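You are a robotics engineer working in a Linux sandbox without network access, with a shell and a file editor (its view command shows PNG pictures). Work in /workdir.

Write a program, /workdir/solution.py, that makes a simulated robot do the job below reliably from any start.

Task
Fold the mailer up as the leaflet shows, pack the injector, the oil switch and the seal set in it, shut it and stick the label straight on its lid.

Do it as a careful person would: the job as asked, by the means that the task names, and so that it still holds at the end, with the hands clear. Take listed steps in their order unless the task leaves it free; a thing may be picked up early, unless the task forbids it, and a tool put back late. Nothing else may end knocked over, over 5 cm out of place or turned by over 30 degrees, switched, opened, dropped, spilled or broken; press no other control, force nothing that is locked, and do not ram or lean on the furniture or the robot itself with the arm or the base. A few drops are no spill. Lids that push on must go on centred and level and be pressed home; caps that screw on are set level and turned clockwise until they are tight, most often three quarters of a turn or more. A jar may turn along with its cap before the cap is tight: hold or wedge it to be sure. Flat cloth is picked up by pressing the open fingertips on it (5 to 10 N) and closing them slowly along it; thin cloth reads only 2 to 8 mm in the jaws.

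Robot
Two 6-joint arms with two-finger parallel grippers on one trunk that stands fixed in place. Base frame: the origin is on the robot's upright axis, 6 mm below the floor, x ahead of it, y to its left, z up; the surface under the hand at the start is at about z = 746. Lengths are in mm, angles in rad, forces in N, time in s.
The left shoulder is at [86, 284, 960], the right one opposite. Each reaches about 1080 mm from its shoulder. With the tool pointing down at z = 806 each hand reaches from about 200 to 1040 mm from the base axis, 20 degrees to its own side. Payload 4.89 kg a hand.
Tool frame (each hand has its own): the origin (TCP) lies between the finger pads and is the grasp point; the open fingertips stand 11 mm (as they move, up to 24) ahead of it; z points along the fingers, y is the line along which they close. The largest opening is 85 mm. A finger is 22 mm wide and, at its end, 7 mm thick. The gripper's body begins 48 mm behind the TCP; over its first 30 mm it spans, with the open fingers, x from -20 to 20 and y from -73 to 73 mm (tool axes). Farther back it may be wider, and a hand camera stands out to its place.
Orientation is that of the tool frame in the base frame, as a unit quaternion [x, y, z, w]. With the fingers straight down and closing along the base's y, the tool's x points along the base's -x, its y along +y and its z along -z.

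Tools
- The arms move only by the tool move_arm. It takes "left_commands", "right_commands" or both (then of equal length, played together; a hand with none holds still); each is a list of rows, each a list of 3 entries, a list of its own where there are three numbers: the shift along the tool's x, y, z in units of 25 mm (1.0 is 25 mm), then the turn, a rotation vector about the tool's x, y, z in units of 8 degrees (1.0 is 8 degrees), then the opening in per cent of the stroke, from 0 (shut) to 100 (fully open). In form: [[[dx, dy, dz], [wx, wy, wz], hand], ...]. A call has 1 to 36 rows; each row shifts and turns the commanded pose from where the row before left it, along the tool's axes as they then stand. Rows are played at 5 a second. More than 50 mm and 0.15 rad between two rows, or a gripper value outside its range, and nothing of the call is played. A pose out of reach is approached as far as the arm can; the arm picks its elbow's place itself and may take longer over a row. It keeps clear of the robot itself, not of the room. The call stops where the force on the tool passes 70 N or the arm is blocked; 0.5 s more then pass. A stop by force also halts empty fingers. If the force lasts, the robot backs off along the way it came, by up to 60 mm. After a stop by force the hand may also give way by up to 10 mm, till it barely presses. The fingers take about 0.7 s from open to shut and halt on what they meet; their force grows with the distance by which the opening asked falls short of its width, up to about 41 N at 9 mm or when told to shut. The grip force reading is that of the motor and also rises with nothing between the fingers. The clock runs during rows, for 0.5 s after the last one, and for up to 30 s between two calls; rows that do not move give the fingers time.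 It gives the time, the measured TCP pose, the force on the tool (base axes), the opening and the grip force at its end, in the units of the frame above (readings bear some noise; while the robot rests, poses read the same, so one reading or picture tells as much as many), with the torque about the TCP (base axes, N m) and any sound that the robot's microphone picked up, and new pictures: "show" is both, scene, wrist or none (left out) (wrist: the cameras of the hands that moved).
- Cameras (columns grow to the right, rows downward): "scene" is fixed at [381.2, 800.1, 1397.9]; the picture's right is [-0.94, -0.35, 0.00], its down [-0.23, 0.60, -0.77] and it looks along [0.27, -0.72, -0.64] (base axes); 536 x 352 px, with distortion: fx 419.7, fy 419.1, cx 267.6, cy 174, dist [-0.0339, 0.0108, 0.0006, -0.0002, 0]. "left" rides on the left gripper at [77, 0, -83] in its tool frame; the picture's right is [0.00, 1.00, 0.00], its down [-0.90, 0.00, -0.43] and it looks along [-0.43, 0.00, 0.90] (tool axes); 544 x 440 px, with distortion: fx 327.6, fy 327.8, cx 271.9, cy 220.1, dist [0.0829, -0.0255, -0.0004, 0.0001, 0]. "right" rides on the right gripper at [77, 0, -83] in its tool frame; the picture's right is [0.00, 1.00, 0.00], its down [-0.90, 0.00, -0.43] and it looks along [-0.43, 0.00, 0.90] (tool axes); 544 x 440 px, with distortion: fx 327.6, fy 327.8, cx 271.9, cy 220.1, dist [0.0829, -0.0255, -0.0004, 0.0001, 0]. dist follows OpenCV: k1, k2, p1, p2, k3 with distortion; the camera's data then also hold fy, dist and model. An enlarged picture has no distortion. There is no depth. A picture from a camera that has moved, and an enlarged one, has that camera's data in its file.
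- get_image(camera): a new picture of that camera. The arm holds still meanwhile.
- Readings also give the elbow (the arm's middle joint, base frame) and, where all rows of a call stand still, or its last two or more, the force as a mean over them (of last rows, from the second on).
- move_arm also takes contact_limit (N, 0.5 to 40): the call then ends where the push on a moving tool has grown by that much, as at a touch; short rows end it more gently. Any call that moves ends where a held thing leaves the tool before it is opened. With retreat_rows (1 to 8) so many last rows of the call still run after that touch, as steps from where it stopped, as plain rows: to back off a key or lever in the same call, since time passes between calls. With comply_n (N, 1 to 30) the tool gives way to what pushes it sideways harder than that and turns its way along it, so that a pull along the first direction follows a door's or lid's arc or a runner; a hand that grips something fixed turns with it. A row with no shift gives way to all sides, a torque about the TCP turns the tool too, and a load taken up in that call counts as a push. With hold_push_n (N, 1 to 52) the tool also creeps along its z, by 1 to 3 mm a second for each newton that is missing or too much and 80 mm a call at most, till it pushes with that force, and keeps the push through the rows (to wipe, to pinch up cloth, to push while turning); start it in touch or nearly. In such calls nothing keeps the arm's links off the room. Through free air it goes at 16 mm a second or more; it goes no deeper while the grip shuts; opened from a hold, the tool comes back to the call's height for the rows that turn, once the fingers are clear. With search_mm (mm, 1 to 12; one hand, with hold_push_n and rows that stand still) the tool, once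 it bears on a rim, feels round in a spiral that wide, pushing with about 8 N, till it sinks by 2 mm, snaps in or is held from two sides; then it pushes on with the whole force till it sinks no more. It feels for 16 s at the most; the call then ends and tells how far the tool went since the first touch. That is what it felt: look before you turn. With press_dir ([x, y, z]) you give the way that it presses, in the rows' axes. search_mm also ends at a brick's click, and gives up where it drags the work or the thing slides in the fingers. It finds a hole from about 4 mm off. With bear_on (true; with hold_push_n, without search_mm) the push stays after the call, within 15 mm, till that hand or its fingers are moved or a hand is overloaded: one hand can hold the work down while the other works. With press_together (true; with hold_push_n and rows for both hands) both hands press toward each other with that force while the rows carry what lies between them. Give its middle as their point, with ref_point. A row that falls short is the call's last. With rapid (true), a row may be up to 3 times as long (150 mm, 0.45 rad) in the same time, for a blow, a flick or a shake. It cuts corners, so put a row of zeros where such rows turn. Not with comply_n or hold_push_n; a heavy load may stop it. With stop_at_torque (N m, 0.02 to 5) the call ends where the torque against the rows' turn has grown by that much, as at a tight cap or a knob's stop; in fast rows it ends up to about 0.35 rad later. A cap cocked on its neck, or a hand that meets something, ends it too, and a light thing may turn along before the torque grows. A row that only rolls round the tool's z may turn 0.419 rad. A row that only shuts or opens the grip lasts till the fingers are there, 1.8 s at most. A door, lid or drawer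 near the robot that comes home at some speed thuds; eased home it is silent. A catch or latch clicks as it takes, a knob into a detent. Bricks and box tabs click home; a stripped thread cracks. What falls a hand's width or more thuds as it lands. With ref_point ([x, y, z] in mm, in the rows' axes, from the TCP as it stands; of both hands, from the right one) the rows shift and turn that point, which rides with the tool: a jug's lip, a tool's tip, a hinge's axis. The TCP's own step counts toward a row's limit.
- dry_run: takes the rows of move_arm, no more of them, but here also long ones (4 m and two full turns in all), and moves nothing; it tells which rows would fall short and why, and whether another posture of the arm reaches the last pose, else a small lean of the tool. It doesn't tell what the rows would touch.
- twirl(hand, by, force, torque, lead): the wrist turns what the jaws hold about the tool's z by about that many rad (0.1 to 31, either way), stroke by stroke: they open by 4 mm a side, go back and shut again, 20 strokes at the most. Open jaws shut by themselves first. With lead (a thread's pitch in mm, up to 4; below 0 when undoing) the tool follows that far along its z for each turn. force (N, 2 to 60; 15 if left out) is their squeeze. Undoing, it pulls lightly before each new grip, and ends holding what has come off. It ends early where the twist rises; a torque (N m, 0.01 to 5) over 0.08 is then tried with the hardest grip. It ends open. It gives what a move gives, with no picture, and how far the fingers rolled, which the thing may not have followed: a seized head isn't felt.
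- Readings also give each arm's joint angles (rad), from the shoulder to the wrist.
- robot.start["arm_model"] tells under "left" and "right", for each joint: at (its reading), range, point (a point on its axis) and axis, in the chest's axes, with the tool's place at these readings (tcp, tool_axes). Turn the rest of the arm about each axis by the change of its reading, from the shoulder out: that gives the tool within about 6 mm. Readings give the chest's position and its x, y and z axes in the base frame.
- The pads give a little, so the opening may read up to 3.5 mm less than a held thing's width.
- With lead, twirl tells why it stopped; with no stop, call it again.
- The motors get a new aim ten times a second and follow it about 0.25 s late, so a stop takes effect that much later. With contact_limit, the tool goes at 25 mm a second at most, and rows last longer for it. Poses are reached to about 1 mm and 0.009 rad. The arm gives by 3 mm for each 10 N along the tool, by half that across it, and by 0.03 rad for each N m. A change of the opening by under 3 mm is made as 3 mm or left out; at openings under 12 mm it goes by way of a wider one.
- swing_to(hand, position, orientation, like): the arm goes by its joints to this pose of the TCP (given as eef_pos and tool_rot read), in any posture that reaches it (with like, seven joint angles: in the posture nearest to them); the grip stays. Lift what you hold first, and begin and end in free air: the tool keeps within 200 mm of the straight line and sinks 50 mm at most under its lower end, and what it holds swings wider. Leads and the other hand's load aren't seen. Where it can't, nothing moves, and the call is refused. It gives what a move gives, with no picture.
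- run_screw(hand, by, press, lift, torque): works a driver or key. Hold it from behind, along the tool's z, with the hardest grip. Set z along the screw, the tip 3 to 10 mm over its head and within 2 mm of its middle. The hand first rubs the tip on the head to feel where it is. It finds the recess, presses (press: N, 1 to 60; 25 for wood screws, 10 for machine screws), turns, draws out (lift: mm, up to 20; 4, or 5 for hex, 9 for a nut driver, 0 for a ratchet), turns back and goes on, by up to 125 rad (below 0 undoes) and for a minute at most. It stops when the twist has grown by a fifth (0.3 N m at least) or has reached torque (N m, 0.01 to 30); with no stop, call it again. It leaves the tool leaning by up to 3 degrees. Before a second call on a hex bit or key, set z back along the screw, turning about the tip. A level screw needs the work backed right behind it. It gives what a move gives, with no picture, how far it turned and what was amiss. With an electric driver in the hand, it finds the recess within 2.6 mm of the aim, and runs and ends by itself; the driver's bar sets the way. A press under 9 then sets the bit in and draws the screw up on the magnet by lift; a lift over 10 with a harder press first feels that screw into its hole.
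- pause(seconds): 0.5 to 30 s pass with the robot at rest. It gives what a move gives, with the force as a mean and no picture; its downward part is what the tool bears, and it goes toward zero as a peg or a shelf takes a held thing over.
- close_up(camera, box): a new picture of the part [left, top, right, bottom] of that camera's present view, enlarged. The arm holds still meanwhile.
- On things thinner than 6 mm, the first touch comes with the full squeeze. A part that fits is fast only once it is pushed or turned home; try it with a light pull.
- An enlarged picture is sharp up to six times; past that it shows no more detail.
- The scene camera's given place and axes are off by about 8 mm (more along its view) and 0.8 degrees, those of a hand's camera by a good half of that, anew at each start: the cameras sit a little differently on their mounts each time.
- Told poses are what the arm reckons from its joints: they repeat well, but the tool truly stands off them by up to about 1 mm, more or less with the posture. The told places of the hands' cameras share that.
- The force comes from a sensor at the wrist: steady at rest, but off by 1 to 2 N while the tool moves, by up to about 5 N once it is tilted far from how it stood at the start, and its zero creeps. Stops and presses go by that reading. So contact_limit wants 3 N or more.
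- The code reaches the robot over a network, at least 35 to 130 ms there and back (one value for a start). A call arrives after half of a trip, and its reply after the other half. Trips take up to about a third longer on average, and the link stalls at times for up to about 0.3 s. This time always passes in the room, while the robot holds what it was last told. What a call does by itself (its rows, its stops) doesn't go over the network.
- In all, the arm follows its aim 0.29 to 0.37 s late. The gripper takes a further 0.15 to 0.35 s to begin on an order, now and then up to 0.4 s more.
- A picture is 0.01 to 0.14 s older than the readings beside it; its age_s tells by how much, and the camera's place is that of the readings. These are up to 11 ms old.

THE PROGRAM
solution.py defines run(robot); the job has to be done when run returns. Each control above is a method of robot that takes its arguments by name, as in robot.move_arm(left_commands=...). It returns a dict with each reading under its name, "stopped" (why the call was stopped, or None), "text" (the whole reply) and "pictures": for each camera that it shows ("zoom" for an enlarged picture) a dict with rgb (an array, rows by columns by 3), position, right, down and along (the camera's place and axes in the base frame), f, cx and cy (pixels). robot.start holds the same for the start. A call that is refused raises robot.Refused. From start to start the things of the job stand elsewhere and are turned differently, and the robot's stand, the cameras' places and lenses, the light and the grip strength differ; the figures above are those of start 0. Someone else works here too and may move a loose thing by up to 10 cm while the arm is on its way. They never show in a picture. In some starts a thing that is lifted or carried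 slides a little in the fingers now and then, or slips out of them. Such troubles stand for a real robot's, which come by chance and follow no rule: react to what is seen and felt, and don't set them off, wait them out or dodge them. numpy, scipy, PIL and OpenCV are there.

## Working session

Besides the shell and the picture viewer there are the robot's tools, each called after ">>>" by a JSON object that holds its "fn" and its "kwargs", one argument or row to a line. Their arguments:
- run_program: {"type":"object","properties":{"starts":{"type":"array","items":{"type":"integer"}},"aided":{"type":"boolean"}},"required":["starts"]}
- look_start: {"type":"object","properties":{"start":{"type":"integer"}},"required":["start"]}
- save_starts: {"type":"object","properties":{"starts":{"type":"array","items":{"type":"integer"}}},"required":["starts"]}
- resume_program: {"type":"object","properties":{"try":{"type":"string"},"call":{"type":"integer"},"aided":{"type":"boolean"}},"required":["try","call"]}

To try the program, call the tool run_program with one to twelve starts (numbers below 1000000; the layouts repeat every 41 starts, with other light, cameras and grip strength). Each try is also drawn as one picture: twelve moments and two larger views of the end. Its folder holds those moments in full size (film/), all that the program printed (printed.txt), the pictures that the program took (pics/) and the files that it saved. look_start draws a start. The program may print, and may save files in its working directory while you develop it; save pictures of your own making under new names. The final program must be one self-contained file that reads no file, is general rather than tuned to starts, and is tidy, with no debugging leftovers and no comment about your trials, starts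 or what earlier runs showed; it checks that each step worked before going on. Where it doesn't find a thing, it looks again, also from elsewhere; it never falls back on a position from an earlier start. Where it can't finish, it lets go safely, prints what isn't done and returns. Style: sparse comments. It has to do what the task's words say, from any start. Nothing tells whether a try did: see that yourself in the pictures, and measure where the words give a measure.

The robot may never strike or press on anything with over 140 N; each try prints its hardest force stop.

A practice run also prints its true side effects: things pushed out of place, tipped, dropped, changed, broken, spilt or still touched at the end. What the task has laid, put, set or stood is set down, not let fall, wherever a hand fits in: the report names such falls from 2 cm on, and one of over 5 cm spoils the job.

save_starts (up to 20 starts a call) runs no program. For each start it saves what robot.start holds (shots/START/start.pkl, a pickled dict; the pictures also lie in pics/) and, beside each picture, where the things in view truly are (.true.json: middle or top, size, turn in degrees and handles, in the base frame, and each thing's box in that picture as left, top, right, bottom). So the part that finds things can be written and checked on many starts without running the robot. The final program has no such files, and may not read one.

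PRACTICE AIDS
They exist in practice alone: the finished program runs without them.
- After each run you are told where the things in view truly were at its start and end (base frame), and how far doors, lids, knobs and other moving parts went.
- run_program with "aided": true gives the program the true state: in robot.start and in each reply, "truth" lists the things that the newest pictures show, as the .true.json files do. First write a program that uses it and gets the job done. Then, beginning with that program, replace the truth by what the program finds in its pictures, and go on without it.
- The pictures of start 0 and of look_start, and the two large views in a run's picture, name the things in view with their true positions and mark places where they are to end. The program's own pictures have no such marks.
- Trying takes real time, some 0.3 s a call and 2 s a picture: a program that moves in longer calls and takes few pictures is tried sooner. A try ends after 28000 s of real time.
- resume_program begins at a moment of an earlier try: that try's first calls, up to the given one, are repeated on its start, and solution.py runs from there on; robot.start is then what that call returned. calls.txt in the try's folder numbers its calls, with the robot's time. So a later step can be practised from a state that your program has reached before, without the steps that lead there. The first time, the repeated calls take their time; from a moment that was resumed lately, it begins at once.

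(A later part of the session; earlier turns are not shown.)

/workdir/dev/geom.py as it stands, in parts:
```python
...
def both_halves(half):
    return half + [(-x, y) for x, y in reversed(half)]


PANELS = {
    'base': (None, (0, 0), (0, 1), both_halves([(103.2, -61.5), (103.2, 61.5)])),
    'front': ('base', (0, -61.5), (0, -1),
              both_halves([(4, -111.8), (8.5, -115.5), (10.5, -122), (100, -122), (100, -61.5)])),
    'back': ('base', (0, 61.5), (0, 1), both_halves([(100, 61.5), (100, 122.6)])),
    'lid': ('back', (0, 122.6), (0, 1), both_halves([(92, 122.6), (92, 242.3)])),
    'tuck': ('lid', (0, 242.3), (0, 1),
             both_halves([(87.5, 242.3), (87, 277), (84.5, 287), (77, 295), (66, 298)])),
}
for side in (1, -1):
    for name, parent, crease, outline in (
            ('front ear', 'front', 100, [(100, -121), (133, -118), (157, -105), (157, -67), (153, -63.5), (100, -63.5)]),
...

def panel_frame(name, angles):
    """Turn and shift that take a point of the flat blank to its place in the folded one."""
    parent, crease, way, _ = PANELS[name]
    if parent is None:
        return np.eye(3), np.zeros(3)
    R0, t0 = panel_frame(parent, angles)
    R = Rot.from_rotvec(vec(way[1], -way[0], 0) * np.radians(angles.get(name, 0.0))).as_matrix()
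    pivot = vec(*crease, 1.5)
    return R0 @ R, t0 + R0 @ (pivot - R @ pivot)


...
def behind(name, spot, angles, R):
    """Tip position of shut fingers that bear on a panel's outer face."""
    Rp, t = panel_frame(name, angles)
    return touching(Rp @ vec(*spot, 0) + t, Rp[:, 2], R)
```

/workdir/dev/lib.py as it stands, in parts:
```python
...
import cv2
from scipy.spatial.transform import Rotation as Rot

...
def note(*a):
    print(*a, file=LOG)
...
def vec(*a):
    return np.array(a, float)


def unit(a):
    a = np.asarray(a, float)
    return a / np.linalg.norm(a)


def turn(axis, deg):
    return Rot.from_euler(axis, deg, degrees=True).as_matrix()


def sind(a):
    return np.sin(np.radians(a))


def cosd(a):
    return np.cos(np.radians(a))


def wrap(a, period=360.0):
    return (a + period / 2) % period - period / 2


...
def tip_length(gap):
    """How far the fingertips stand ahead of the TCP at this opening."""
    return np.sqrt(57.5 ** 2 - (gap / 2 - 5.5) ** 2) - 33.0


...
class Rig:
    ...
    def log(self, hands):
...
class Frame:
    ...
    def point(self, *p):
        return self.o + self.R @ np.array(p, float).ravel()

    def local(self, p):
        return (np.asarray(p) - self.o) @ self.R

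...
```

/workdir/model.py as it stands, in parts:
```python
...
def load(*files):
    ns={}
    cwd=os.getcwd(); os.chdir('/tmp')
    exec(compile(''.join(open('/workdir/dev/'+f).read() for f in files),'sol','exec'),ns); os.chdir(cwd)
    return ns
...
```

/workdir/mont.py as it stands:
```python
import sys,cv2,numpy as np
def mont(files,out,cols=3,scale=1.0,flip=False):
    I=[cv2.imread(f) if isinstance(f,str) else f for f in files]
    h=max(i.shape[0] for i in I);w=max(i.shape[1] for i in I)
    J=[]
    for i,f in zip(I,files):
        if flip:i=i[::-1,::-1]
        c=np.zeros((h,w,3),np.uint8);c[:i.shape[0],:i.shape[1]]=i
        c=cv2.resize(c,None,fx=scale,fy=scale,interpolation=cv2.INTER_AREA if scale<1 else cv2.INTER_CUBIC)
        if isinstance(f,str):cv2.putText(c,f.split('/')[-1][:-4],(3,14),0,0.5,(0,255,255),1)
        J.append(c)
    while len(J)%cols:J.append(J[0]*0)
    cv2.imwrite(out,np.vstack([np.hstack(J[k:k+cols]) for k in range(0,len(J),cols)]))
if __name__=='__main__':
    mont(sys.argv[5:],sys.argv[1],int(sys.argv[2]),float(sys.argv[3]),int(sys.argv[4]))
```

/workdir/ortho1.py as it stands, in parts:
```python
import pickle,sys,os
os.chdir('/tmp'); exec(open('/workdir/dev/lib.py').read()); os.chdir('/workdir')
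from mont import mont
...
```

View /tmp/a.png

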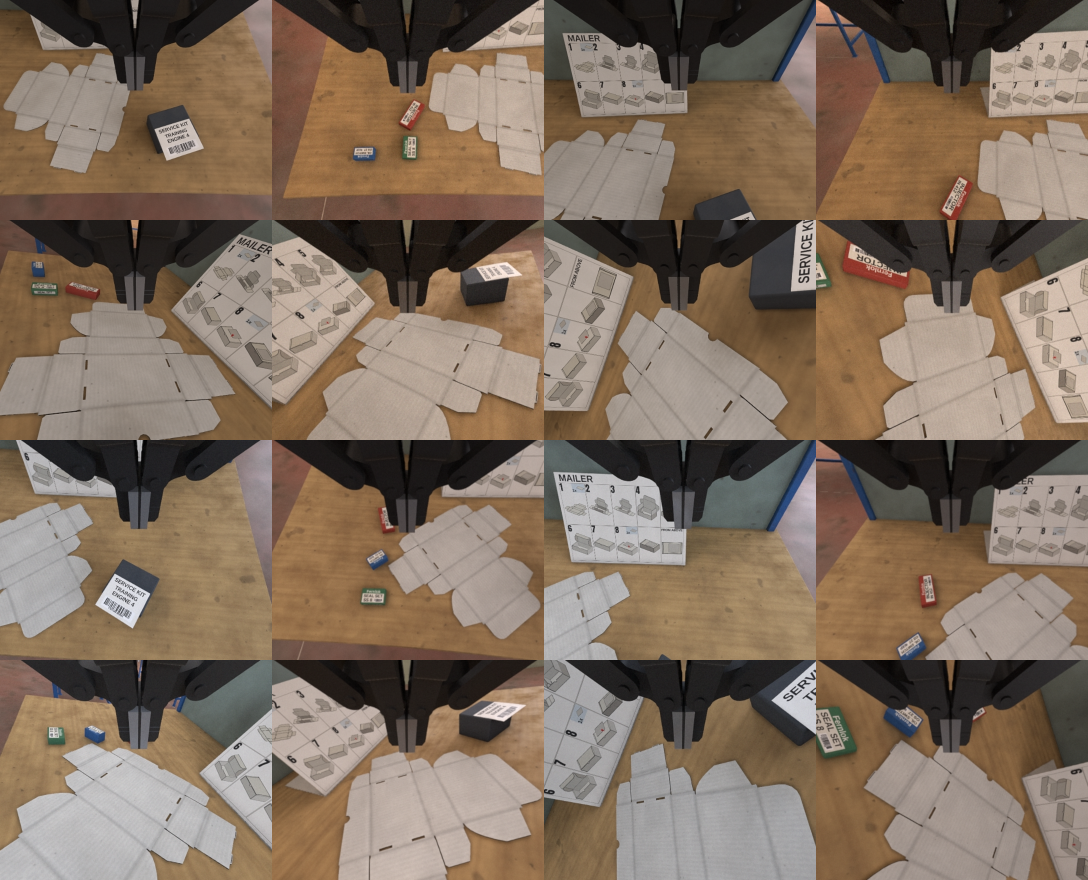

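```bash
cd /workdir
cat > dev/see.py <<'E'


LENS = vec(77, 0, -83)


def viewpoint(frame, target, distance, R, gap=0.0):
    """The pose from which the hand's camera sees a point past its own fingers."""
    tcp = np.asarray(target, float) - R @ (distance * vec(-sind(10), 0, cosd(10)) + LENS)
    return frame.pose(tcp + R[:, 2] * tip_length(gap), R, gap)


def hand_capsules(pose, whole):
    half = pose.gap / 2
    parts = [((0, 0, -85), (0, 0, -260), 45)]
    for s in (1, -1):
        parts += [((0, s * (half + 6), -5), (0, s * (half + 8), -50), 16),
                  ((0, s * (half + 18), -58), (0, s * 52, -100), 24)]
    if whole:
        parts += [((82, 0, -130), (-45, 0, -130), 34), ((0, 0, -265), (0, 0, -300), 120)]
    return [(pose.tip + pose.R @ vec(*a), pose.tip + pose.R @ vec(*b), r) for a, b, r in parts]


class View:
    """A picture of a hand's camera; mounts holds how the cameras truly sit."""

    def __init__(self, hand, picture, mounts, poses):
        self.hand, self.mounts, self.rgb = hand, mounts, np.asarray(picture['rgb'])
        self.place = vec(*picture['position'])
        self.axes = np.column_stack([picture[k] for k in ('right', 'down', 'along')])
        self.focal = vec(picture['f'], picture.get('fy', picture['f']))
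        self.middle = vec(picture['cx'], picture['cy'])
        self.dist = picture.get('dist', np.zeros(5))
        self.smooth = cv2.GaussianBlur(self.rgb.astype('f4'), (0, 0), 0.7)
        self.blue = np.ascontiguousarray(self.smooth[..., 2])
        self.blockers = [c for h, p in poses.items() for c in hand_capsules(p, h != hand)]

    def camera(self, state=None):
        d = vec(*[(state or {}).get((self.hand, i), self.mounts.get((self.hand, i), 0.0)) for i in range(6)])
        return self.place + self.axes @ d[:3], self.axes @ cv2.Rodrigues(np.radians(d[3:]))[0]

    def project(self, P, state=None):
        eye, axes = self.camera(state)
        d = (P - eye) @ axes
        depth = np.maximum(d[..., 2], 1e-3)
        x, y, k = d[..., 0] / depth, d[..., 1] / depth, self.dist
        r2 = np.minimum(x * x + y * y, 1.6)
        s = 1 + k[0] * r2 + k[1] * r2 * r2 + 2 * k[2] * np.clip(y, -2, 2) + 2 * k[3] * np.clip(x, -2, 2)
        return np.stack([x * s + k[3] * r2, y * s + k[2] * r2], -1) * self.focal + self.middle

    def shows(self, P):
        """Which points lie in the picture and are not behind a hand."""
        uv = self.project(P)
        ok = (uv > 4).all(-1) & (uv < vec(*self.blue.shape[::-1]) - 5).all(-1)
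        eye = self.camera()[0]
        ray = P - eye
        length2 = (ray * ray).sum(-1)
        for a, b, r in self.blockers:
            for c in np.linspace(a, b, 2 + int(1.5 * np.linalg.norm(b - a) / r)) - eye:
                along = ray @ c
                t = np.clip(along / length2, 0, 1)
                ok &= c @ c - 2 * t * along + t * t * length2 > r * r
        return ok

    def sample(self, image, uv):
        uv = np.clip(uv, -10, 2000).astype('f4')
        return cv2.remap(image, uv[..., 0], uv[..., 1], cv2.INTER_LINEAR, borderMode=cv2.BORDER_REPLICATE)

    def steps(self, uv, normal, reach):
        """How sharply the picture turns from pale to dark along these normals, every half pixel."""
        at = np.arange(-int(2 * reach) - 2, int(2 * reach) + 3) / 2
        line = uv[:, None] + at[:, None] * normal[:, None]
        across = normal[:, None, ::-1] * (1, -1)
        b = sum(self.sample(self.blue, line + k * across) for k in (-1.5, 0, 1.5)) / 3
        level = maximum_filter1d(b, 11, axis=1)[:, 2:-2]
        return at[2:-2], (b[:, :-4] - b[:, 4:]) / (level + 15)


class Sheet:
    """Hinged panels whose outlines are matched to pictures. A state holds x, y, z, yaw and the creases' angles."""

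    def __init__(self, panels, thickness):
        self.panels, self.names, self.thickness = panels, list(panels), thickness
        self.raster = np.full((1400, 1400), 255, np.uint8)
        rows = []
        for i, (name, (parent, crease, way, outline)) in enumerate(panels.items()):
            corners = np.array(outline, float)
            cv2.fillPoly(self.raster, [np.round(corners * 2 + 700).astype(np.int32)], i)
            creases = [(c, w, o) for n, (p, c, w, o) in panels.items() if p and name in (n, p)]
            for a, b in zip(corners, np.roll(corners, -1, 0)):
                n = int(np.linalg.norm(b - a) / 5)
                for t in (np.arange(n) + 0.5) / max(n, 1):
                    p = a + t * (b - a)
                    cut = not any(abs((p - c) @ w) < 0.1 for c, w, _ in creases)
                    rows.append((i, cut, *p, 0, *unit(b - a)[::-1] * (1, -1), 0))
        rows = np.array(rows)
        self.owner, self.cut, self.spot, self.out = rows[:, 0].astype(int), rows[:, 1] > 0, rows[:, 2:5], rows[:, 5:]

    def frames(self, s):
        R0 = turn('z', s['yaw']) @ turn('x', s.get('pitch', 0)) @ turn('y', s.get('roll', 0))
        R, t = zip(*[panel_frame(n, s, self.panels) for n in self.names])
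        return R0 @ np.array(R), np.array(t) @ R0.T + (s['x'], s['y'], s['z'])

    def first_hit(self, frames, eye, P, skip):
        """Distance past each point at which its line of sight meets another panel."""
        length = np.linalg.norm(P - eye, axis=1)
        first = np.full(len(P), np.inf)
        for i, (R, t) in enumerate(zip(*frames)):
            e, ray = (eye - t) @ R, (P - eye) @ R
            k = (self.thickness * (e[2] > 0) - e[2]) / np.where(abs(ray[:, 2]) < 1e-6, 1e-6, ray[:, 2])
            cell = np.clip((e[:2] + k[:, None] * ray[:, :2]) * 2 + 700.5, 0, 1399).astype(int)
            hit = (self.raster[cell[:, 1], cell[:, 0]] == i) & (k > 0) & (skip != i)
            first = np.where(hit, np.minimum(first, (k - 1) * length), first)
        return first

    def edges(self, s, view, only=None):
        """The outline points that this view should show: their numbers, flat places, pixels and normals."""
        frames = R, t = self.frames(s)
        eye = view.camera(s)[0]
        n = np.flatnonzero(np.isin(self.owner, [self.names.index(k) for k in only or self.names]))
        R, t, spot = R[self.owner[n]], t[self.owner[n]], self.spot[n].copy()
        spot[:, 2] = self.thickness * (((eye - t) * R[:, :, 2]).sum(1) > 0)
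        P, out = np.einsum('nij,nj->ni', R, spot) + t, np.einsum('nij,nj->ni', R, self.out[n])
        uv = view.project(P, s)
        along = view.project(P + np.cross(R[:, :, 2], out), s) - uv
        normal = along[:, ::-1] * (1, -1) / (np.linalg.norm(along, axis=1)[:, None] + 1e-9)
        spread = ((view.project(P + out, s) - uv) * normal).sum(1)
        normal *= np.sign(spread)[:, None]
        far_face = P + R[:, :, 2] * (self.thickness - 2 * spot[:, 2:])
        rim = ((view.project(far_face, s) - uv) * normal).sum(1)
        margin = out * (2 / np.maximum(abs(spread), 0.2))[:, None]
        ok = view.shows(P) & (abs(spread) > 0.2)
        ok &= self.first_hit(frames, eye, P - margin, self.owner[n]) > -3
        beyond = self.first_hit(frames, eye, P + margin, self.owner[n])
        ok &= np.isinf(beyond) | (self.cut[n] & (rim > 1.2) & (beyond > -3))
        return n[ok], spot[ok], uv[ok], normal[ok]

    def support(self, s, views, only=None, reach=2.0):
        """For each outline point in sight, how clearly the pictures show an edge there, from 0 to 1."""
        found = [np.zeros(0)]
        for view in views:
            _, _, uv, normal = self.edges(s, view, only)
            if len(uv):
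                found.append(np.clip((view.steps(uv, normal, reach)[1].max(1) - 0.06) / 0.1, 0, 1))
        return np.concatenate(found)

    def scan(self, s, views, key, values, only=None):
        scores = [(self.support({**s, key: v}, views, only) - 0.4).sum() for v in values]
        return {**s, key: float(values[int(np.argmax(np.convolve(scores, (1, 2, 1), 'same')))])}

    def fit(self, start, views, free, reaches=(8, 4, 2.5, 2), only=None):
        """Refine the free entries of a state; free gives how far off each may be."""
        keys, sigma = list(free), vec(*free.values())
        x = x0 = vec(*[start.get(k, 0.0) for k in keys])

        def state(values):
            return {**start, **dict(zip(keys, values))}

        def misses(values):
            s = state(values)
            R, t = self.frames(s)
            return np.concatenate([((view.project(np.einsum('nij,nj->ni', R[own], spot) + t[own], s) - goal)
                                    * normal).sum(1) for view, own, spot, goal, normal in matches])

        for reach in reaches:
            matches = []
            for view in views:
                n, spot, uv, normal = self.edges(state(x), view, only)
                if len(n):
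                    at, drop = view.steps(uv, normal, reach + 0.5)
                    best = (drop * np.exp(-0.5 * (at / reach) ** 2))[:, 1:-1].argmax(1) + 1
                    for _ in range(2):
                        a, b, c = [drop[np.arange(len(n)), best + k] for k in (-1, 0, 1)]
                        shift = at[best] + 0.25 * (a - c) / np.minimum(a - 2 * b + c, -1e-6)
                        best = np.clip(best + (c > b) - 1 * (a > b), 1, len(at) - 2)
                    ok = (b > 0.09) & (b >= np.maximum(a, c))
                    matches.append((view, self.owner[n][ok], spot[ok], (uv + shift[:, None] * normal)[ok], normal[ok]))
            if sum(len(m[1]) for m in matches) < 5:
                break
            miss = misses(x)
            J = np.column_stack([(misses(x + 0.02 * e) - miss) / 0.02 for e in np.eye(len(x))])
            step = np.zeros(len(x))
            for scale in np.linspace(reach / 2, reach / 4, 6):
                weight = 0.3 / (1 + ((miss + J @ step) / scale) ** 2)
                step = -np.linalg.solve(J.T * weight @ J + np.diag(sigma ** -2),
                                        J.T * weight @ miss + (x - x0) / sigma ** 2)
            x = x + step
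        self.matches = matches  # DEBUG
        return state(x)


MAILER = Sheet(PANELS, 3.0)
CELL = 4.0
GRID = np.dstack(np.meshgrid(np.arange(250, 1300, CELL), np.arange(-900, 900, CELL)))


def from_above(view, z):
    """The picture laid out on a level plane over GRID, and where it holds."""
    P = np.dstack([GRID, np.full(GRID.shape[:2], z)])
    return view.sample(view.smooth, view.project(P)) + 4, view.shows(P)


def wood_and_card(view, z):
    rgb, seen = from_above(view, z)
    warm, yellow = np.log(rgb[..., 0] / rgb[..., 2]), np.log(rgb[..., 1] / rgb[..., 2])
    middle = seen & (abs(GRID[..., 0] - 750) < 170) & (abs(GRID[..., 1]) < 600)
    if middle.sum() < 100:
        return np.zeros_like(seen), np.zeros_like(seen), seen
    sure = middle & (yellow > np.percentile(yellow[middle], 85) - 0.15)
    wood = (abs(yellow - np.median(yellow[sure])) < 0.2) & (abs(warm - np.median(warm[sure])) < 0.3)
    card = (warm < np.median(warm[sure]) - 0.4) & (rgb[..., 2] > 1.3 * np.median(rgb[..., 2][sure]))
    return wood & seen, card & seen, seen


def spot_blank(views, z):
    """Rough place of the flat blank, by matching its shape at every turn."""
    evidence = np.clip(sum(card * 1.0 - wood for wood, card, _ in [wood_and_card(v, z) for v in views]), -1, 1)
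    shape = cv2.resize((MAILER.raster < 255).astype('f4'), (175, 175), interpolation=cv2.INTER_AREA)
    shape = 2 * shape - cv2.dilate(shape, np.ones((11, 11)))
    best = []
    for yaw in range(-180, 180, 3):
        turned = cv2.warpAffine(shape, cv2.getRotationMatrix2D((87, 87), -yaw, 1), (175, 175))
        score = cv2.filter2D(evidence.astype('f4'), -1, turned, borderType=cv2.BORDER_CONSTANT)
        best.append((score.max(), *GRID.reshape(-1, 2)[score.argmax()], z, yaw))
    return dict(zip(('x', 'y', 'z', 'yaw'), max(best)[1:]))
E
python3 - <<'E'
s=open('dev/lib.py').read()
s=s.replace("from scipy.spatial","from scipy.ndimage import maximum_filter1d\nfrom scipy.optimize import least_squares\nfrom scipy.spatial")
s=s.replace("    return Rot.from_euler(axis, deg, degrees=True).as_matrix()","    return cv2.Rodrigues(np.eye(3)['xyz'.index(axis)] * np.radians(deg))[0]")
open('dev/lib.py','w').write(s)
s=open('dev/geom.py').read()
s=s.replace("def panel_frame(name, angles):","def panel_frame(name, angles, panels=PANELS):").replace("_ = PANELS[name]","_ = panels[name]").replace("panel_frame(parent, angles)","panel_frame(parent, angles, panels)")
s=s.replace("Rot.from_rotvec(vec(way[1], -way[0], 0) * np.radians(angles.get(name, 0.0))).as_matrix()","cv2.Rodrigues(vec(way[1], -way[0], 0) * np.radians(angles.get(name, 0.0)))[0]")
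open('dev/geom.py','w').write(s)
E
cat > vt.py <<'E'
"""Offline vision helpers."""
import pickle,glob,time,sys,cv2,numpy as np,model
from mont import mont
np.set_printoptions(precision=2,suppress=True,linewidth=170)
def views_of(ns,d,mounts):
    V=[];T={};raw=pickle.load(open(d,'rb'))
    def pose(c):
        A=np.column_stack([c[k] for k in ('right','down','along')]);R=A@np.array([[0,1,0],[-.903,0,-.43],[-.43,0,.903]])
        return ns['Pose'](np.array(c['position'])-R@ns['LENS']+R[:,2]*24.2,R,0)
    for i,(h,c,t) in enumerate(raw):
        V.append(ns['View'](h,c,mounts,{h:pose(c),raw[i^1][0]:pose(raw[i^1][1])}));T.update({x['name']:x for x in t})
    return V,T
def draw(sheet,s,v,k=2):
    im=cv2.resize(v.rgb[...,::-1],None,fx=k,fy=k,interpolation=2)
    for p in sheet.edges(s,v)[2]: cv2.circle(im,tuple(np.round(((p+.5)*k-.5)*8).astype(int).tolist()),8,(0,255,0),-1,16,3)
    return im
E
cat > /tmp/o.py <<'E'
import sys;sys.path.insert(0,'/workdir')
from vt import *
ns=model.load('lib.py','geom.py','see.py');S=ns['MAILER'];res=[];out={}
for d in sorted(glob.glob('/workdir/runs/020*/views.pkl')):
    mounts={};V,T=views_of(ns,d,mounts);t=time.time()
    s=ns['spot_blank'](V[:4],743);t1=time.time()-t
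    s=S.fit(s,V[:4],dict(x=20,y=20,z=10,yaw=5),(12,8,5))
    free=dict(x=20,y=20,z=10,yaw=5);free.update({(h,i):(4 if i<3 else .5) for h in ('left','right') for i in range(6)})
    s=S.fit(s,V,free,(12,7,4,2.5,2));m=T['mailer']
    R,tt=S.frames(s);rr=[]
    for v,own,spot,goal,nrm in S.matches:
        P=np.einsum('nij,nj->ni',R[own],spot)+tt[own];r=((goal-v.project(P,s))*nrm).sum(1);rr+=list(r)
        for o,p,q,PP,nn in zip(own,spot,r,P,nrm):
            n=np.flatnonzero((S.owner==o)&(abs(S.spot[:,:2]-p[:2]).sum(1)<1e-6))[0]
            sc=(v.project(PP+R[o]@S.out[n],s)-v.project(PP,s))@nn
            if sc>.6:res.append((n,q/sc))
    print(d[17:25],np.array([s['x']-m['centre'][0],s['y']-m['centre'][1],s['z']-m['centre'][2]+1.5,ns['wrap'](s['yaw']-m['yaw'])]),np.array([s['left',i] for i in range(6)]),'%.2f %d sup %.2f t %.1f %.1f'%(np.median(np.abs(rr)),len(rr),S.support(s,V).mean(),t1,time.time()-t))
    out[d]=s
pickle.dump((out,np.array(res)),open('/tmp/cal.pkl','wb'))
E
python3 /tmp/o.py
```

```text
_start0/ [-0.17 -0.47  0.41  0.12] [-1.66 -1.2  -8.88  0.25 -0.34 -0.43] 0.21 1809 sup 1.00 t 0.9 1.5
_start1/ [-0.84 -0.92  0.27  0.32] [-0.05  0.37  9.15 -0.01  0.25 -0.2 ] 0.23 1646 sup 1.00 t 0.9 1.5
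_start11 [ 0.25 -0.91  1.08 -0.3 ] [-2.15  0.5  -1.04 -0.23  0.25 -0.17] 0.22 1716 sup 1.00 t 0.9 1.4
_start13 [ 0.8   0.75 -0.07 -0.46] [-0.59  2.05  0.76  0.11 -0.06  0.2 ] 0.25 1822 sup 1.00 t 0.9 1.5
_start16 [-0.07  0.75  0.84 -0.29] [-1.65  3.14  3.74  0.29  0.25 -0.07] 0.22 1733 sup 0.99 t 0.9 1.4
_start18 [ 0.01 -0.37 -0.42  0.45] [ 0.04  0.72  2.67 -0.59 -0.36 -0.11] 0.19 1642 sup 1.00 t 0.8 1.4
_start5/ [-1.28  0.37  2.57  0.09] [-1.45 -5.58 -0.93 -0.06  0.08 -0.45] 0.24 1752 sup 0.99 t 0.8 1.4
_start6/ [0.62 0.24 1.04 0.27] [-1.76  2.48 -0.41  0.37  0.05 -0.05] 0.24 1802 sup 0.99 t 0.9 1.5
_start7/ [-0.88 -0.09 -0.94  0.25] [ 0.07  0.46  2.18 -0.18 -0.14  0.05] 0.22 1603 sup 1.00 t 0.9 1.4
_start8/ [-0.71  0.05 -0.09  0.39] [ 0.19 -1.92 -3.22  0.06 -0.12 -0.08] 0.24 1667 sup 1.00 t 0.8 1.4
```

```bash
cd /workdir && cat > /tmp/o2.py <<'E'
import sys;sys.path.insert(0,'/workdir')
from vt import *
ns=model.load('lib.py','geom.py','see.py');S=ns['MAILER']
out,res=pickle.load(open('/tmp/cal.pkl','rb'));D={}
for n,r in res:
    n=int(n);nm=S.names[S.owner[n]];D.setdefault(nm if isinstance(nm,str) else nm[0],{}).setdefault((round(abs(S.out[n,0]),2),round(S.out[n,1],2)),{}).setdefault((round(abs(S.spot[n,0])),round(S.spot[n,1])),[]).append(r)
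for nm,E in D.items():
    for e,P in E.items():
        k=[p for p in sorted(P) if len(P[p])>8]
        if k: print(nm,k[0],k[-1],' '.join('%.1f'%np.median(P[p]) for p in k[::max(1,len(k)//6)]))
E
python3 /tmp/o2.py
```

```text
front (6, -114) (6, -114) 0.3
front (10, -119) (10, -119) -0.3
front (0, -112) (97, -122) -0.0 0.4 0.3 0.3 0.3 0.3
front ear (103, -121) (130, -118) -0.4 -0.4 -0.2 -0.1 0.0 0.0
front ear (135, -117) (155, -106) -0.2 -0.2 -0.2 -0.3 -0.4
front ear (157, -102) (157, -70) 0.2 0.3 0.3 0.3 0.3 0.3 0.1
front ear (155, -65) (155, -65) -1.3
front ear (103, -64) (150, -64) -1.1 -1.6 -1.8 -1.9 -2.0 -2.0 -2.0 -1.9 -1.9 -1.8
outer (157, -62) (162, -62) 0.2 0.4
outer (164, -60) (164, 60) 0.8 1.0
outer (106, 62) (162, 62) -0.4 0.1 -0.0 0.0 0.0 0.5
top (168, -59) (168, -59) -0.4
top (168, 59) (168, 59) -0.1
inner (174, -59) (228, -56) -0.2 -0.2 -0.3 -0.2 -0.2 -0.2 -0.2 -0.2 -0.2 -0.2 -0.2
inner (230, -53) (230, 53) -0.4 0.5 0.7 -0.3 -0.4 0.7 0.5 -0.4
inner (174, 59) (228, 56) 0.0 0.0 0.0 0.0 -0.0 -0.1 -0.1 -0.1 -0.0 -0.1 -0.1
wing (132, 155) (143, 174) -0.4 -0.0 0.1 0.1 0.0
wing (119, 138) (129, 151) -0.6 -0.3 -0.2 -0.5
wing (106, 128) (115, 134) -1.3 -0.7 -0.8
wing (95, 125) (101, 126) -1.5 -1.3
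wing (144, 179) (144, 214) -0.0 0.0 0.0 0.0 -0.0 -0.0 -0.0 -0.1
wing (94, 236) (142, 218) -0.5 -0.5 -0.4 -0.3 -0.2 -0.0 0.1 0.2 0.3 0.4 0.4
back ear (155, 65) (155, 65) -1.4
back ear (157, 70) (157, 102) 0.1 0.4 0.4 0.4 0.4 0.4 0.4
back ear (135, 117) (155, 106) 0.1 0.1 0.0 0.1 -0.0
back ear (103, 121) (130, 118) 0.1 0.0 0.1 0.2 0.3 0.3
back ear (103, 64) (150, 64) -1.6 -1.8 -2.1 -2.1 -2.2 -2.2 -2.2 -2.2 -2.2 -2.2
base (101, -62) (101, -62) 0.6
lid (92, 240) (92, 240) 1.1
lid (89, 242) (89, 242) 0.8
tuck (87, 245) (87, 274) 0.1 0.2 0.3 0.3 0.5 0.5
tuck (85, 284) (86, 280) 0.1 0.4
tuck (79, 293) (83, 289) -0.6 -0.3
tuck (69, 297) (74, 296) -0.4 -0.5
tuck (3, 298) (63, 298) -0.5 -0.5 -0.6 -0.5 -0.6 -0.6 -0.6
back (98, 123) (98, 123) 0.9
```

```bash
cd /workdir && python3 - <<'E'
s=open('dev/geom.py').read()
s=s.replace("(10.5, -122), (100, -122)","(10.5, -122.3), (100, -122.3)").replace("(87, 277), (84.5, 287), (77, 295), (66, 298)","(87.5, 277), (84.5, 286.5), (77, 294.4), (66, 297.5)")
s=s.replace("for side in (1, -1):\n","EAR = [(100, 65), (110, 65.5), (152.5, 65.6), (157.3, 70), (157.3, 105), (133, 118), (100, 121)]\nWING = [(92, 125.5), (104, 127.8), (117, 136.8), (131, 153.3), (144, 176), (144, 217.5), (92, 236.4)]\nfor side in (1, -1):\n")
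import re
s=re.sub(r"\('front ear', 'front', 100, .*\n","('front ear', 'front', 100, [(x, -y) for x, y in reversed(EAR)]),\n",s)
s=re.sub(r"\('back ear', 'back', 100, .*\n","('back ear', 'back', 100, EAR),\n",s)
s=re.sub(r"\('wing', 'lid', 92, .*\n","('wing', 'lid', 92, WING),\n",s)
s=s.replace("230.5","230.3")
open('dev/geom.py','w').write(s)
E
cat >> dev/see.py <<'E'


def table_edge(views, z, near=None):
    """A frame on the table's front edge, with x along it to the right and y into the table."""
    along = np.arange(-500.0, 501, 8)
    if near is None:
        near, depth, turns = Frame((500, 0, z), -90), np.arange(-260.0, 261), np.arange(-14, 14.1, 0.2)
    else:
        depth, turns = np.arange(-45.0, 46), np.arange(-2, 2.01, 0.05)
    P = near.o + along[:, None, None] * near.R[:, 0] + depth[None, :, None] * near.R[:, 1]
    rise = np.zeros(P.shape[:2], 'f4')
    for view in views:
        rgb = view.sample(view.smooth, view.project(P)) + 4
        yellow = cv2.GaussianBlur(np.log(rgb[..., 1] ** 2 / rgb[..., 2] / rgb[..., 0]), (9, 1), 1.5)
        rise += np.clip(np.gradient(yellow, axis=1), 0, 0.08) * view.shows(P)
    best = []
    for a in turns:
        cols = np.arange(len(depth)) + along[:, None] * np.tan(np.radians(a))
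        score = np.sum([np.interp(c, np.arange(len(depth)), r, 0, 0) for c, r in zip(cols, rise)], axis=0)
        best.append((score.max(), depth[score.argmax()], a))
    score, shift, a = max(best)
    return Frame(near.point(0, shift, 0), near.yaw + a) if score > 0.8 else None


# name: (size, the colour channel that stands out, and by how much)
CARTONS = {'injector': ((105, 46, 22), 0, 0.62), 'seal set': ((70, 45, 22), 1, 0.16),
           'oil switch': ((60, 36, 32), 2, 0.25)}
COMPASS = np.array([(cosd(a), sind(a)) for a in range(0, 360, 10)])
CORNERS = np.array([(x, y, z) for z in (0, 1) for x, y in ((-0.5, -0.5), (0.5, -0.5), (0.5, 0.5), (-0.5, 0.5))])


def carton_blobs(view, white, name, level):
    """Patches of a carton's colour: where they would lie at that level, their size in mm2 and their outline."""
    _, channel, margin = CARTONS[name]
    tone = np.log(view.smooth / white + 0.03)
    lead = tone[..., channel] - np.delete(tone, channel, axis=2).max(2)
    mask = ((lead > margin) & (tone.max(2) > -1.9)).astype(np.uint8)
    eye, axes = view.camera()
    join = 2 * int(6 * view.focal[0] / (eye[2] - level)) + 1
    count, labels = cv2.connectedComponents(cv2.dilate(mask, np.ones((join, join))))
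    for k in np.argsort(-np.bincount(labels[mask > 0], minlength=count))[:8]:
        pixels = np.argwhere((labels == k) & (mask > 0))[:, ::-1]
        if len(pixels) > 30:
            hull = cv2.convexHull(pixels.astype('f4'))[:, 0]
            rays = np.c_[(hull - view.middle) / view.focal, np.ones(len(hull))] @ axes.T
            if (rays[:, 2] < -0.2).all():
                flat = (eye + rays * (level - eye[2]) / rays[:, 2:])[:, :2]
                yield (flat.max(0) + flat.min(0)) / 2, cv2.contourArea(flat.astype('f4')), hull


def find_carton(views, whites, name, floor, where):
    """The frame under a carton's middle, with x along its length; where tells which places count."""
    size = vec(*CARTONS[name][0])
    fits = []
    for view in views:
        for spot, area, hull in carton_blobs(view, whites[view.hand], name, floor + size[2] / 2):
            if not (0.5 < area / size[0] / size[1] < 3.2 and where(vec(*spot, floor))):
                continue
            scale = np.linalg.norm(view.camera()[0] - (*spot, floor)) / view.focal[0]

            def corners(q):
                return CORNERS * size @ turn('z', q[2]).T + (q[0], q[1], floor)

            def misses(q):
                outline = (view.project(corners(q)) @ COMPASS.T).max(0) + q[3]
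                return np.append((outline - (hull @ COMPASS.T).max(0)) * scale, 2 * q[3])

            fit = min((least_squares(misses, (*spot, a, 0), loss='soft_l1', max_nfev=25) for a in (0, 45, 90, 135)),
                      key=lambda f: f.cost)
            hidden = 1 - view.shows(corners(fit.x)).mean()
            fits.append((np.sqrt(np.mean(fit.fun ** 2)) + 4 * hidden + 0.5 * scale, *fit.x[:3]))
    if fits and min(fits)[0] < 5:
        _, x, y, yaw = min(fits)
        return Frame((x, y, floor), yaw)
    return None


LABEL = Sheet({'label': (None, (0, 0), (0, 1), both_halves([(55, -46), (55, 46)]))}, 0.0)
FEEDER_HEIGHT = 75.0


def spot_label(views, whites, z):
    """Rough place of the label: a pale oblong with the dark feeder behind it."""
    shape = np.zeros((2, 61, 61), 'f4')
    shape[0, 19:42, 17:44] = 1
    shape[1, 42:55, 15:46] = 1
    shape[0] = 2 * shape[0] - cv2.dilate(shape[0], np.ones((5, 5)))
    pale, dark = np.zeros((2, *GRID.shape[:2]), 'f4')
    for view in views:
        rgb, seen = from_above(view, z + FEEDER_HEIGHT)
        rgb = rgb / whites[view.hand]
        pale += seen * (cv2.morphologyEx(rgb[..., 2], cv2.MORPH_CLOSE, np.ones((5, 5))) > 0.7)
        dark += seen * ((rgb[..., 2] < 0.5) & (rgb[..., 2] > rgb[..., 1]) & (rgb[..., 2] < 1.8 * rgb[..., 0]))
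    best = []
    for yaw in range(-180, 180, 3):
        warp = cv2.getRotationMatrix2D((30, 30), -yaw, 1)
        a, b = [cv2.filter2D(np.minimum(e, 1), -1, cv2.warpAffine(k, warp, (61, 61))) / k[k > 0].sum()
                for e, k in zip((pale, dark), shape)]
        score = a * np.maximum(b, 0)
        best.append((score.max(), *GRID.reshape(-1, 2)[score.argmax()], z + FEEDER_HEIGHT, yaw))
    return dict(zip(('x', 'y', 'z', 'yaw'), max(best)[1:])) if max(best)[0] > 0.25 else None


def card_colour(views, s):
    """The colour that each hand's camera gives the flat blank."""
    P = np.mgrid[-80:81:10, -100:281:10, 3:4].reshape(3, -1).T @ turn('z', s['yaw']).T + (s['x'], s['y'], s['z'])
    return {h: np.median(np.vstack([v.sample(v.smooth, v.project(P)[None])[0][v.shows(P)]
                                    for v in views if v.hand == h]), axis=0) for h in ('left', 'right')}
E
cat > /tmp/o2.py <<'E'
import sys;sys.path.insert(0,'/workdir')
from vt import *
ns=model.load('lib.py','geom.py','see.py');S=ns['MAILER'];globals().update({k:ns[k] for k in ns if k[0]!='_'})
out,res=pickle.load(open('/tmp/cal.pkl','rb'));ims=[]
for d,s in out.items():
    V,T=views_of(ns,d,s);t=time.time();W=card_colour(V,s);z=s['z']
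    E=table_edge(V[:2],z);txt='%s edge %.0f %.1f |'%(d[23:25],E.o[0],E.yaw+90)
    for n in CARTONS:
        F=find_carton(V[:4],W,n,z,lambda p:0<E.local(p)[1]<620)
        txt+=' None' if F is None else ' %.1f,%.1f,%.1f'%(*(F.o[:2]-T[n]['centre'][:2]),wrap(F.yaw-T[n]['yaw'],180))
    L=spot_label(V[:4],W,z);L=LABEL.fit(L,V,dict(x=10,y=10,z=2,yaw=5))
    print(txt,'| %.1f,%.1f,%.1f,%.1f sup %.2f'%(*(np.array([L['x'],L['y'],L['z']])-T['label']['centre']),wrap(L['yaw']-T['label']['yaw']),LABEL.support(L,V).mean()),'t %.1f'%(time.time()-t))
    wc=[wood_and_card(v,z) for v in V];w=np.any([a[0] for a in wc],0);c=np.any([a[1] for a in wc],0)
    ims.append(np.dstack([c*255,w*160,w*255]).astype('u1').transpose(1,0,2)[::-1,::-1])
mont([cv2.resize(i,None,fx=.7,fy=.7,interpolation=3) for i in ims],'/tmp/a.png',4)
E
python3 /tmp/o.py | cut -c1-40 | tr '\n' ' '; echo; python3 /tmp/o2.py
```

```text
_start0/ [-0.1  -0.45  0.46  0.12] [-1.6 _start1/ [-0.72 -0.89  0.3   0.32] [-0.2 _start11 [ 0.33 -0.87  1.13 -0.3 ] [-2.0 _start13 [ 0.76  0.74  0.02 -0.47] [-0.2 _start16 [-0.18  0.75  0.83 -0.28] [-1.9 _start18 [-0.08 -0.34 -0.39  0.45] [-0.1 _start5/ [-1.27  0.34  2.56  0.1 ] [-1.2 _start6/ [0.53 0.38 1.09 0.26] [-2.04  2 _start7/ [-1.03 -0.08 -0.85  0.26] [-0.2 _start8/ [-0.71  0.05  0.08  0.4 ] [ 0.2 
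0/ edge 446 0.2 | -0.6,0.4,1.1 None None | -0.4,0.2,0.8,0.2 sup 1.00 t 1.9
1/ edge 539 -3.6 | -0.0,-1.0,-0.2 0.1,-0.3,0.8 None | -0.7,0.2,1.8,-0.3 sup 1.00 t 2.2
11 edge 473 -6.0 | None None None | -0.7,-0.8,1.8,-0.1 sup 1.00 t 1.8
13 edge 460 0.4 | None None None | 0.7,-0.1,-0.6,0.2 sup 1.00 t 2.0
16 edge 412 -3.6 | None -0.1,0.4,1.2 None | 0.3,1.2,0.8,0.0 sup 1.00 t 1.9
18 edge 568 -1.4 | 0.4,-0.3,1.0 -0.0,-0.8,1.8 0.2,-0.2,-0.8 | -0.7,-0.2,0.1,0.3 sup 1.00 t 2.1
5/ edge 474 -4.0 | None -1.5,-1.2,1.0 None | -1.2,1.6,2.0,-0.6 sup 1.00 t 2.1
6/ edge 552 3.8 | 1.2,1.5,0.5 None None | -0.6,0.4,2.2,-0.1 sup 1.00 t 2.0
7/ edge 466 -0.4 | None 0.0,-0.5,0.3 None | -1.4,-0.4,-0.1,-0.5 sup 1.00 t 1.9
8/ edge 462 -5.4 | 0.4,1.7,0.9 None None | 0.0,0.9,0.0,0.6 sup 1.00 t 2.0
```

View /tmp/a.png

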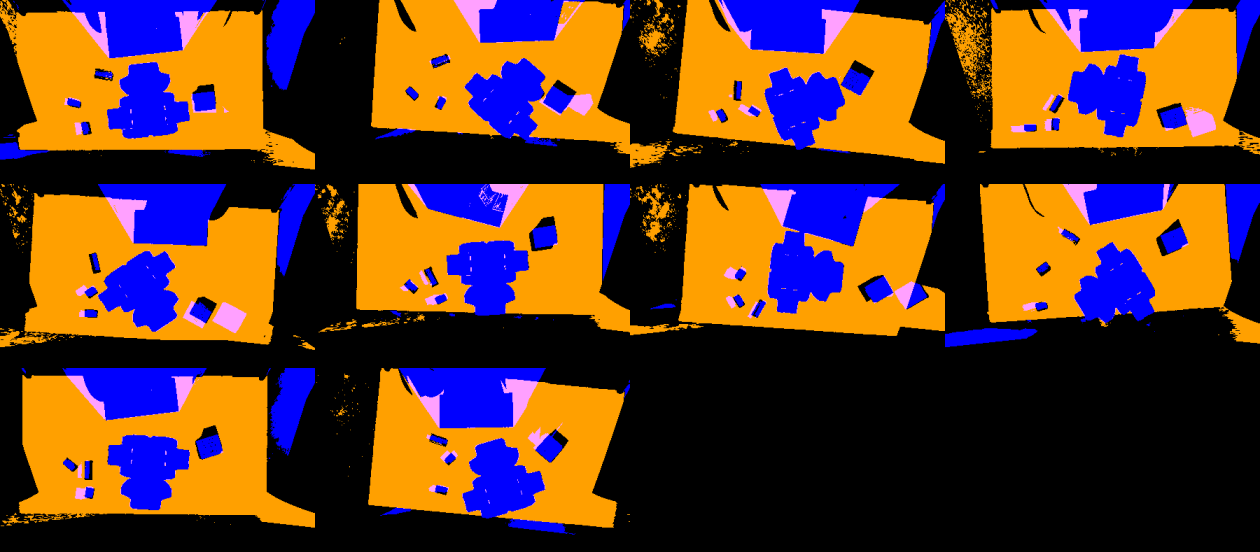

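```bash
cd /workdir && cat > /tmp/o3.py <<'E'
import sys;sys.path.insert(0,'/workdir')
from vt import *
ns=model.load('lib.py','geom.py','see.py');globals().update({k:ns[k] for k in ns if k[0]!='_'})
out,res=pickle.load(open('/tmp/cal.pkl','rb'));ims=[]
for d,s in list(out.items())[:4]:
    V,T=views_of(ns,d,s);W=card_colour(V,s);v=V[1]
    for n,(sz,ch,mg) in CARTONS.items():
        u=v.project(np.array(T[n]['centre'])).astype(int);sl=np.s_[max(0,u[1]-40):u[1]+40,u[0]-40:u[0]+40]
        tone=np.log(v.smooth/W[v.hand]+.03);lead=(tone[...,ch]-np.delete(tone,ch,2).max(2))[sl]
        print(n,'%.2f'%np.percentile(lead,97),[(b[0].round().tolist(),round(b[1]/sz[0]/sz[1],1)) for b in carton_blobs(v,W[v.hand],n,s['z']+11)][:3])
        ims+=[cv2.resize(v.rgb[sl][...,::-1],(200,200)),cv2.resize(np.dstack([lead>mg,lead>mg*.7,lead>mg*.4]).astype('u1')*255,(200,200),interpolation=0)]
mont(ims,'/tmp/a.png',6)
E
python3 /tmp/o3.py
```

```text
injector 0.27 []
seal set 0.25 [([564.0, 401.0], 1.0)]
oil switch 0.40 [([702.0, 472.0], 1.0)]
injector 0.43 [([986.0, 147.0], 0.1)]
seal set 0.26 [([710.0, 181.0], 1.0)]
oil switch 0.39 [([543.0, 395.0], 0.6), ([754.0, 342.0], 0.9)]
injector 0.69 [([755.0, 285.0], 0.4)]
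seal set 0.25 [([635.0, 356.0], 0.7)]
oil switch 0.21 [([678.0, 176.0], 0.2), ([652.0, 193.0], 0.1)]
injector 0.80 [([697.0, 257.0], 0.7)]
seal set 0.24 [([589.0, 267.0], 0.7)]
oil switch 0.40 [([569.0, 408.0], 0.8)]
```

View /tmp/a.png

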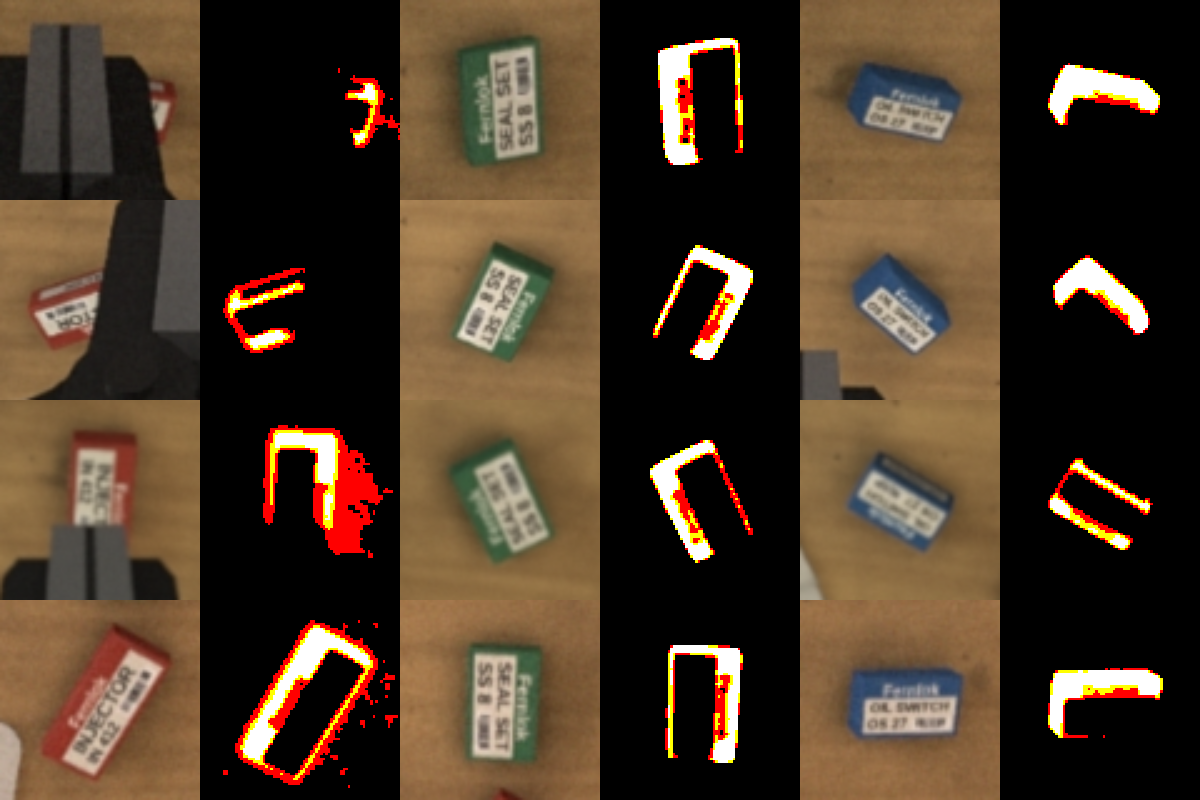

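```bash
cd /workdir && python3 - <<'E'
s=open('dev/see.py').read()
s=s.replace("0, 0.62)","0, 0.5)").replace("1, 0.16)","1, 0.11)").replace("2, 0.25)}","2, 0.17)}")
s=s.replace("def find_carton(views, whites, name, floor, where):","def find_carton(views, whites, name, floor, where, tolerance):")
s=s.replace("min(fits)[0] < 5:","min(fits)[0] < tolerance:").replace("0.5 < area /","0.35 < area /")
s=s.replace("""                return np.append((outline - (hull @ COMPASS.T).max(0)) * scale, 2 * q[3])""","""                spare = (outline - (hull @ COMPASS.T).max(0)) * scale
                return np.append(np.where(spare > 0, 2 * np.log1p(abs(spare) / 2), spare), 3 * q[3])""")
s=s.replace("        _, x, y, yaw = min(fits)\n","        _, x, y, yaw = min(fits)\n        note('carton', name, np.round(min(fits), 1))  # DEBUG\n")
open('dev/see.py','w').write(s)
E
sed -i 's/<620)/<620,9)/' /tmp/o2.py; python3 /tmp/o2.py | cut -d'|' -f1,2; cut -d'[' -f2 /tmp/log.txt | awk '{printf "%s ",$1}'
```

```text
0/ edge 446 0.2 | -0.8,0.2,1.1 -0.0,-1.3,-0.7 -0.8,-0.2,0.3 
1/ edge 539 -3.6 | -0.5,-1.1,-0.3 0.0,-0.4,0.5 -0.0,-1.0,0.9 
11 edge 473 -6.0 | 0.2,-0.6,0.1 -1.3,-2.1,-0.2 12.8,-8.4,29.9 
13 edge 460 0.4 | 1.4,1.5,-0.8 0.9,0.8,-0.4 1.0,-0.4,-0.8 
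16 edge 412 -3.6 | 0.6,1.1,-0.4 -0.4,0.2,0.9 -8.6,-6.2,20.4 
18 edge 568 -1.4 | 0.1,-0.0,0.9 0.1,-0.8,1.4 -0.4,-0.4,-0.4 
5/ edge 474 -4.0 | -1.2,0.4,0.4 -1.5,-0.9,1.4 -1.9,-1.3,-1.0 
6/ edge 552 3.8 | 0.5,0.7,0.0 -0.6,0.6,0.3 0.4,0.6,-0.0 
7/ edge 466 -0.4 | 0.2,-0.9,0.3 -0.0,-0.9,1.3 -0.7,-1.1,0.2 
8/ edge 462 -5.4 | 0.2,-0.4,0.5 -1.2,-1.2,-0.1 -2.0,-0.2,-2.8 
1.9 2. 2.9 1.8 1.9 2.7 2.8 3.1 5.9 3.5 1.9 2.8 3.1 1.8 3.6 1.7 1.8 1.8 2.8 2. 2.9 2. 1.9 1.9 2.7 2.1 2.8 2.1 3.1 3.1 
```

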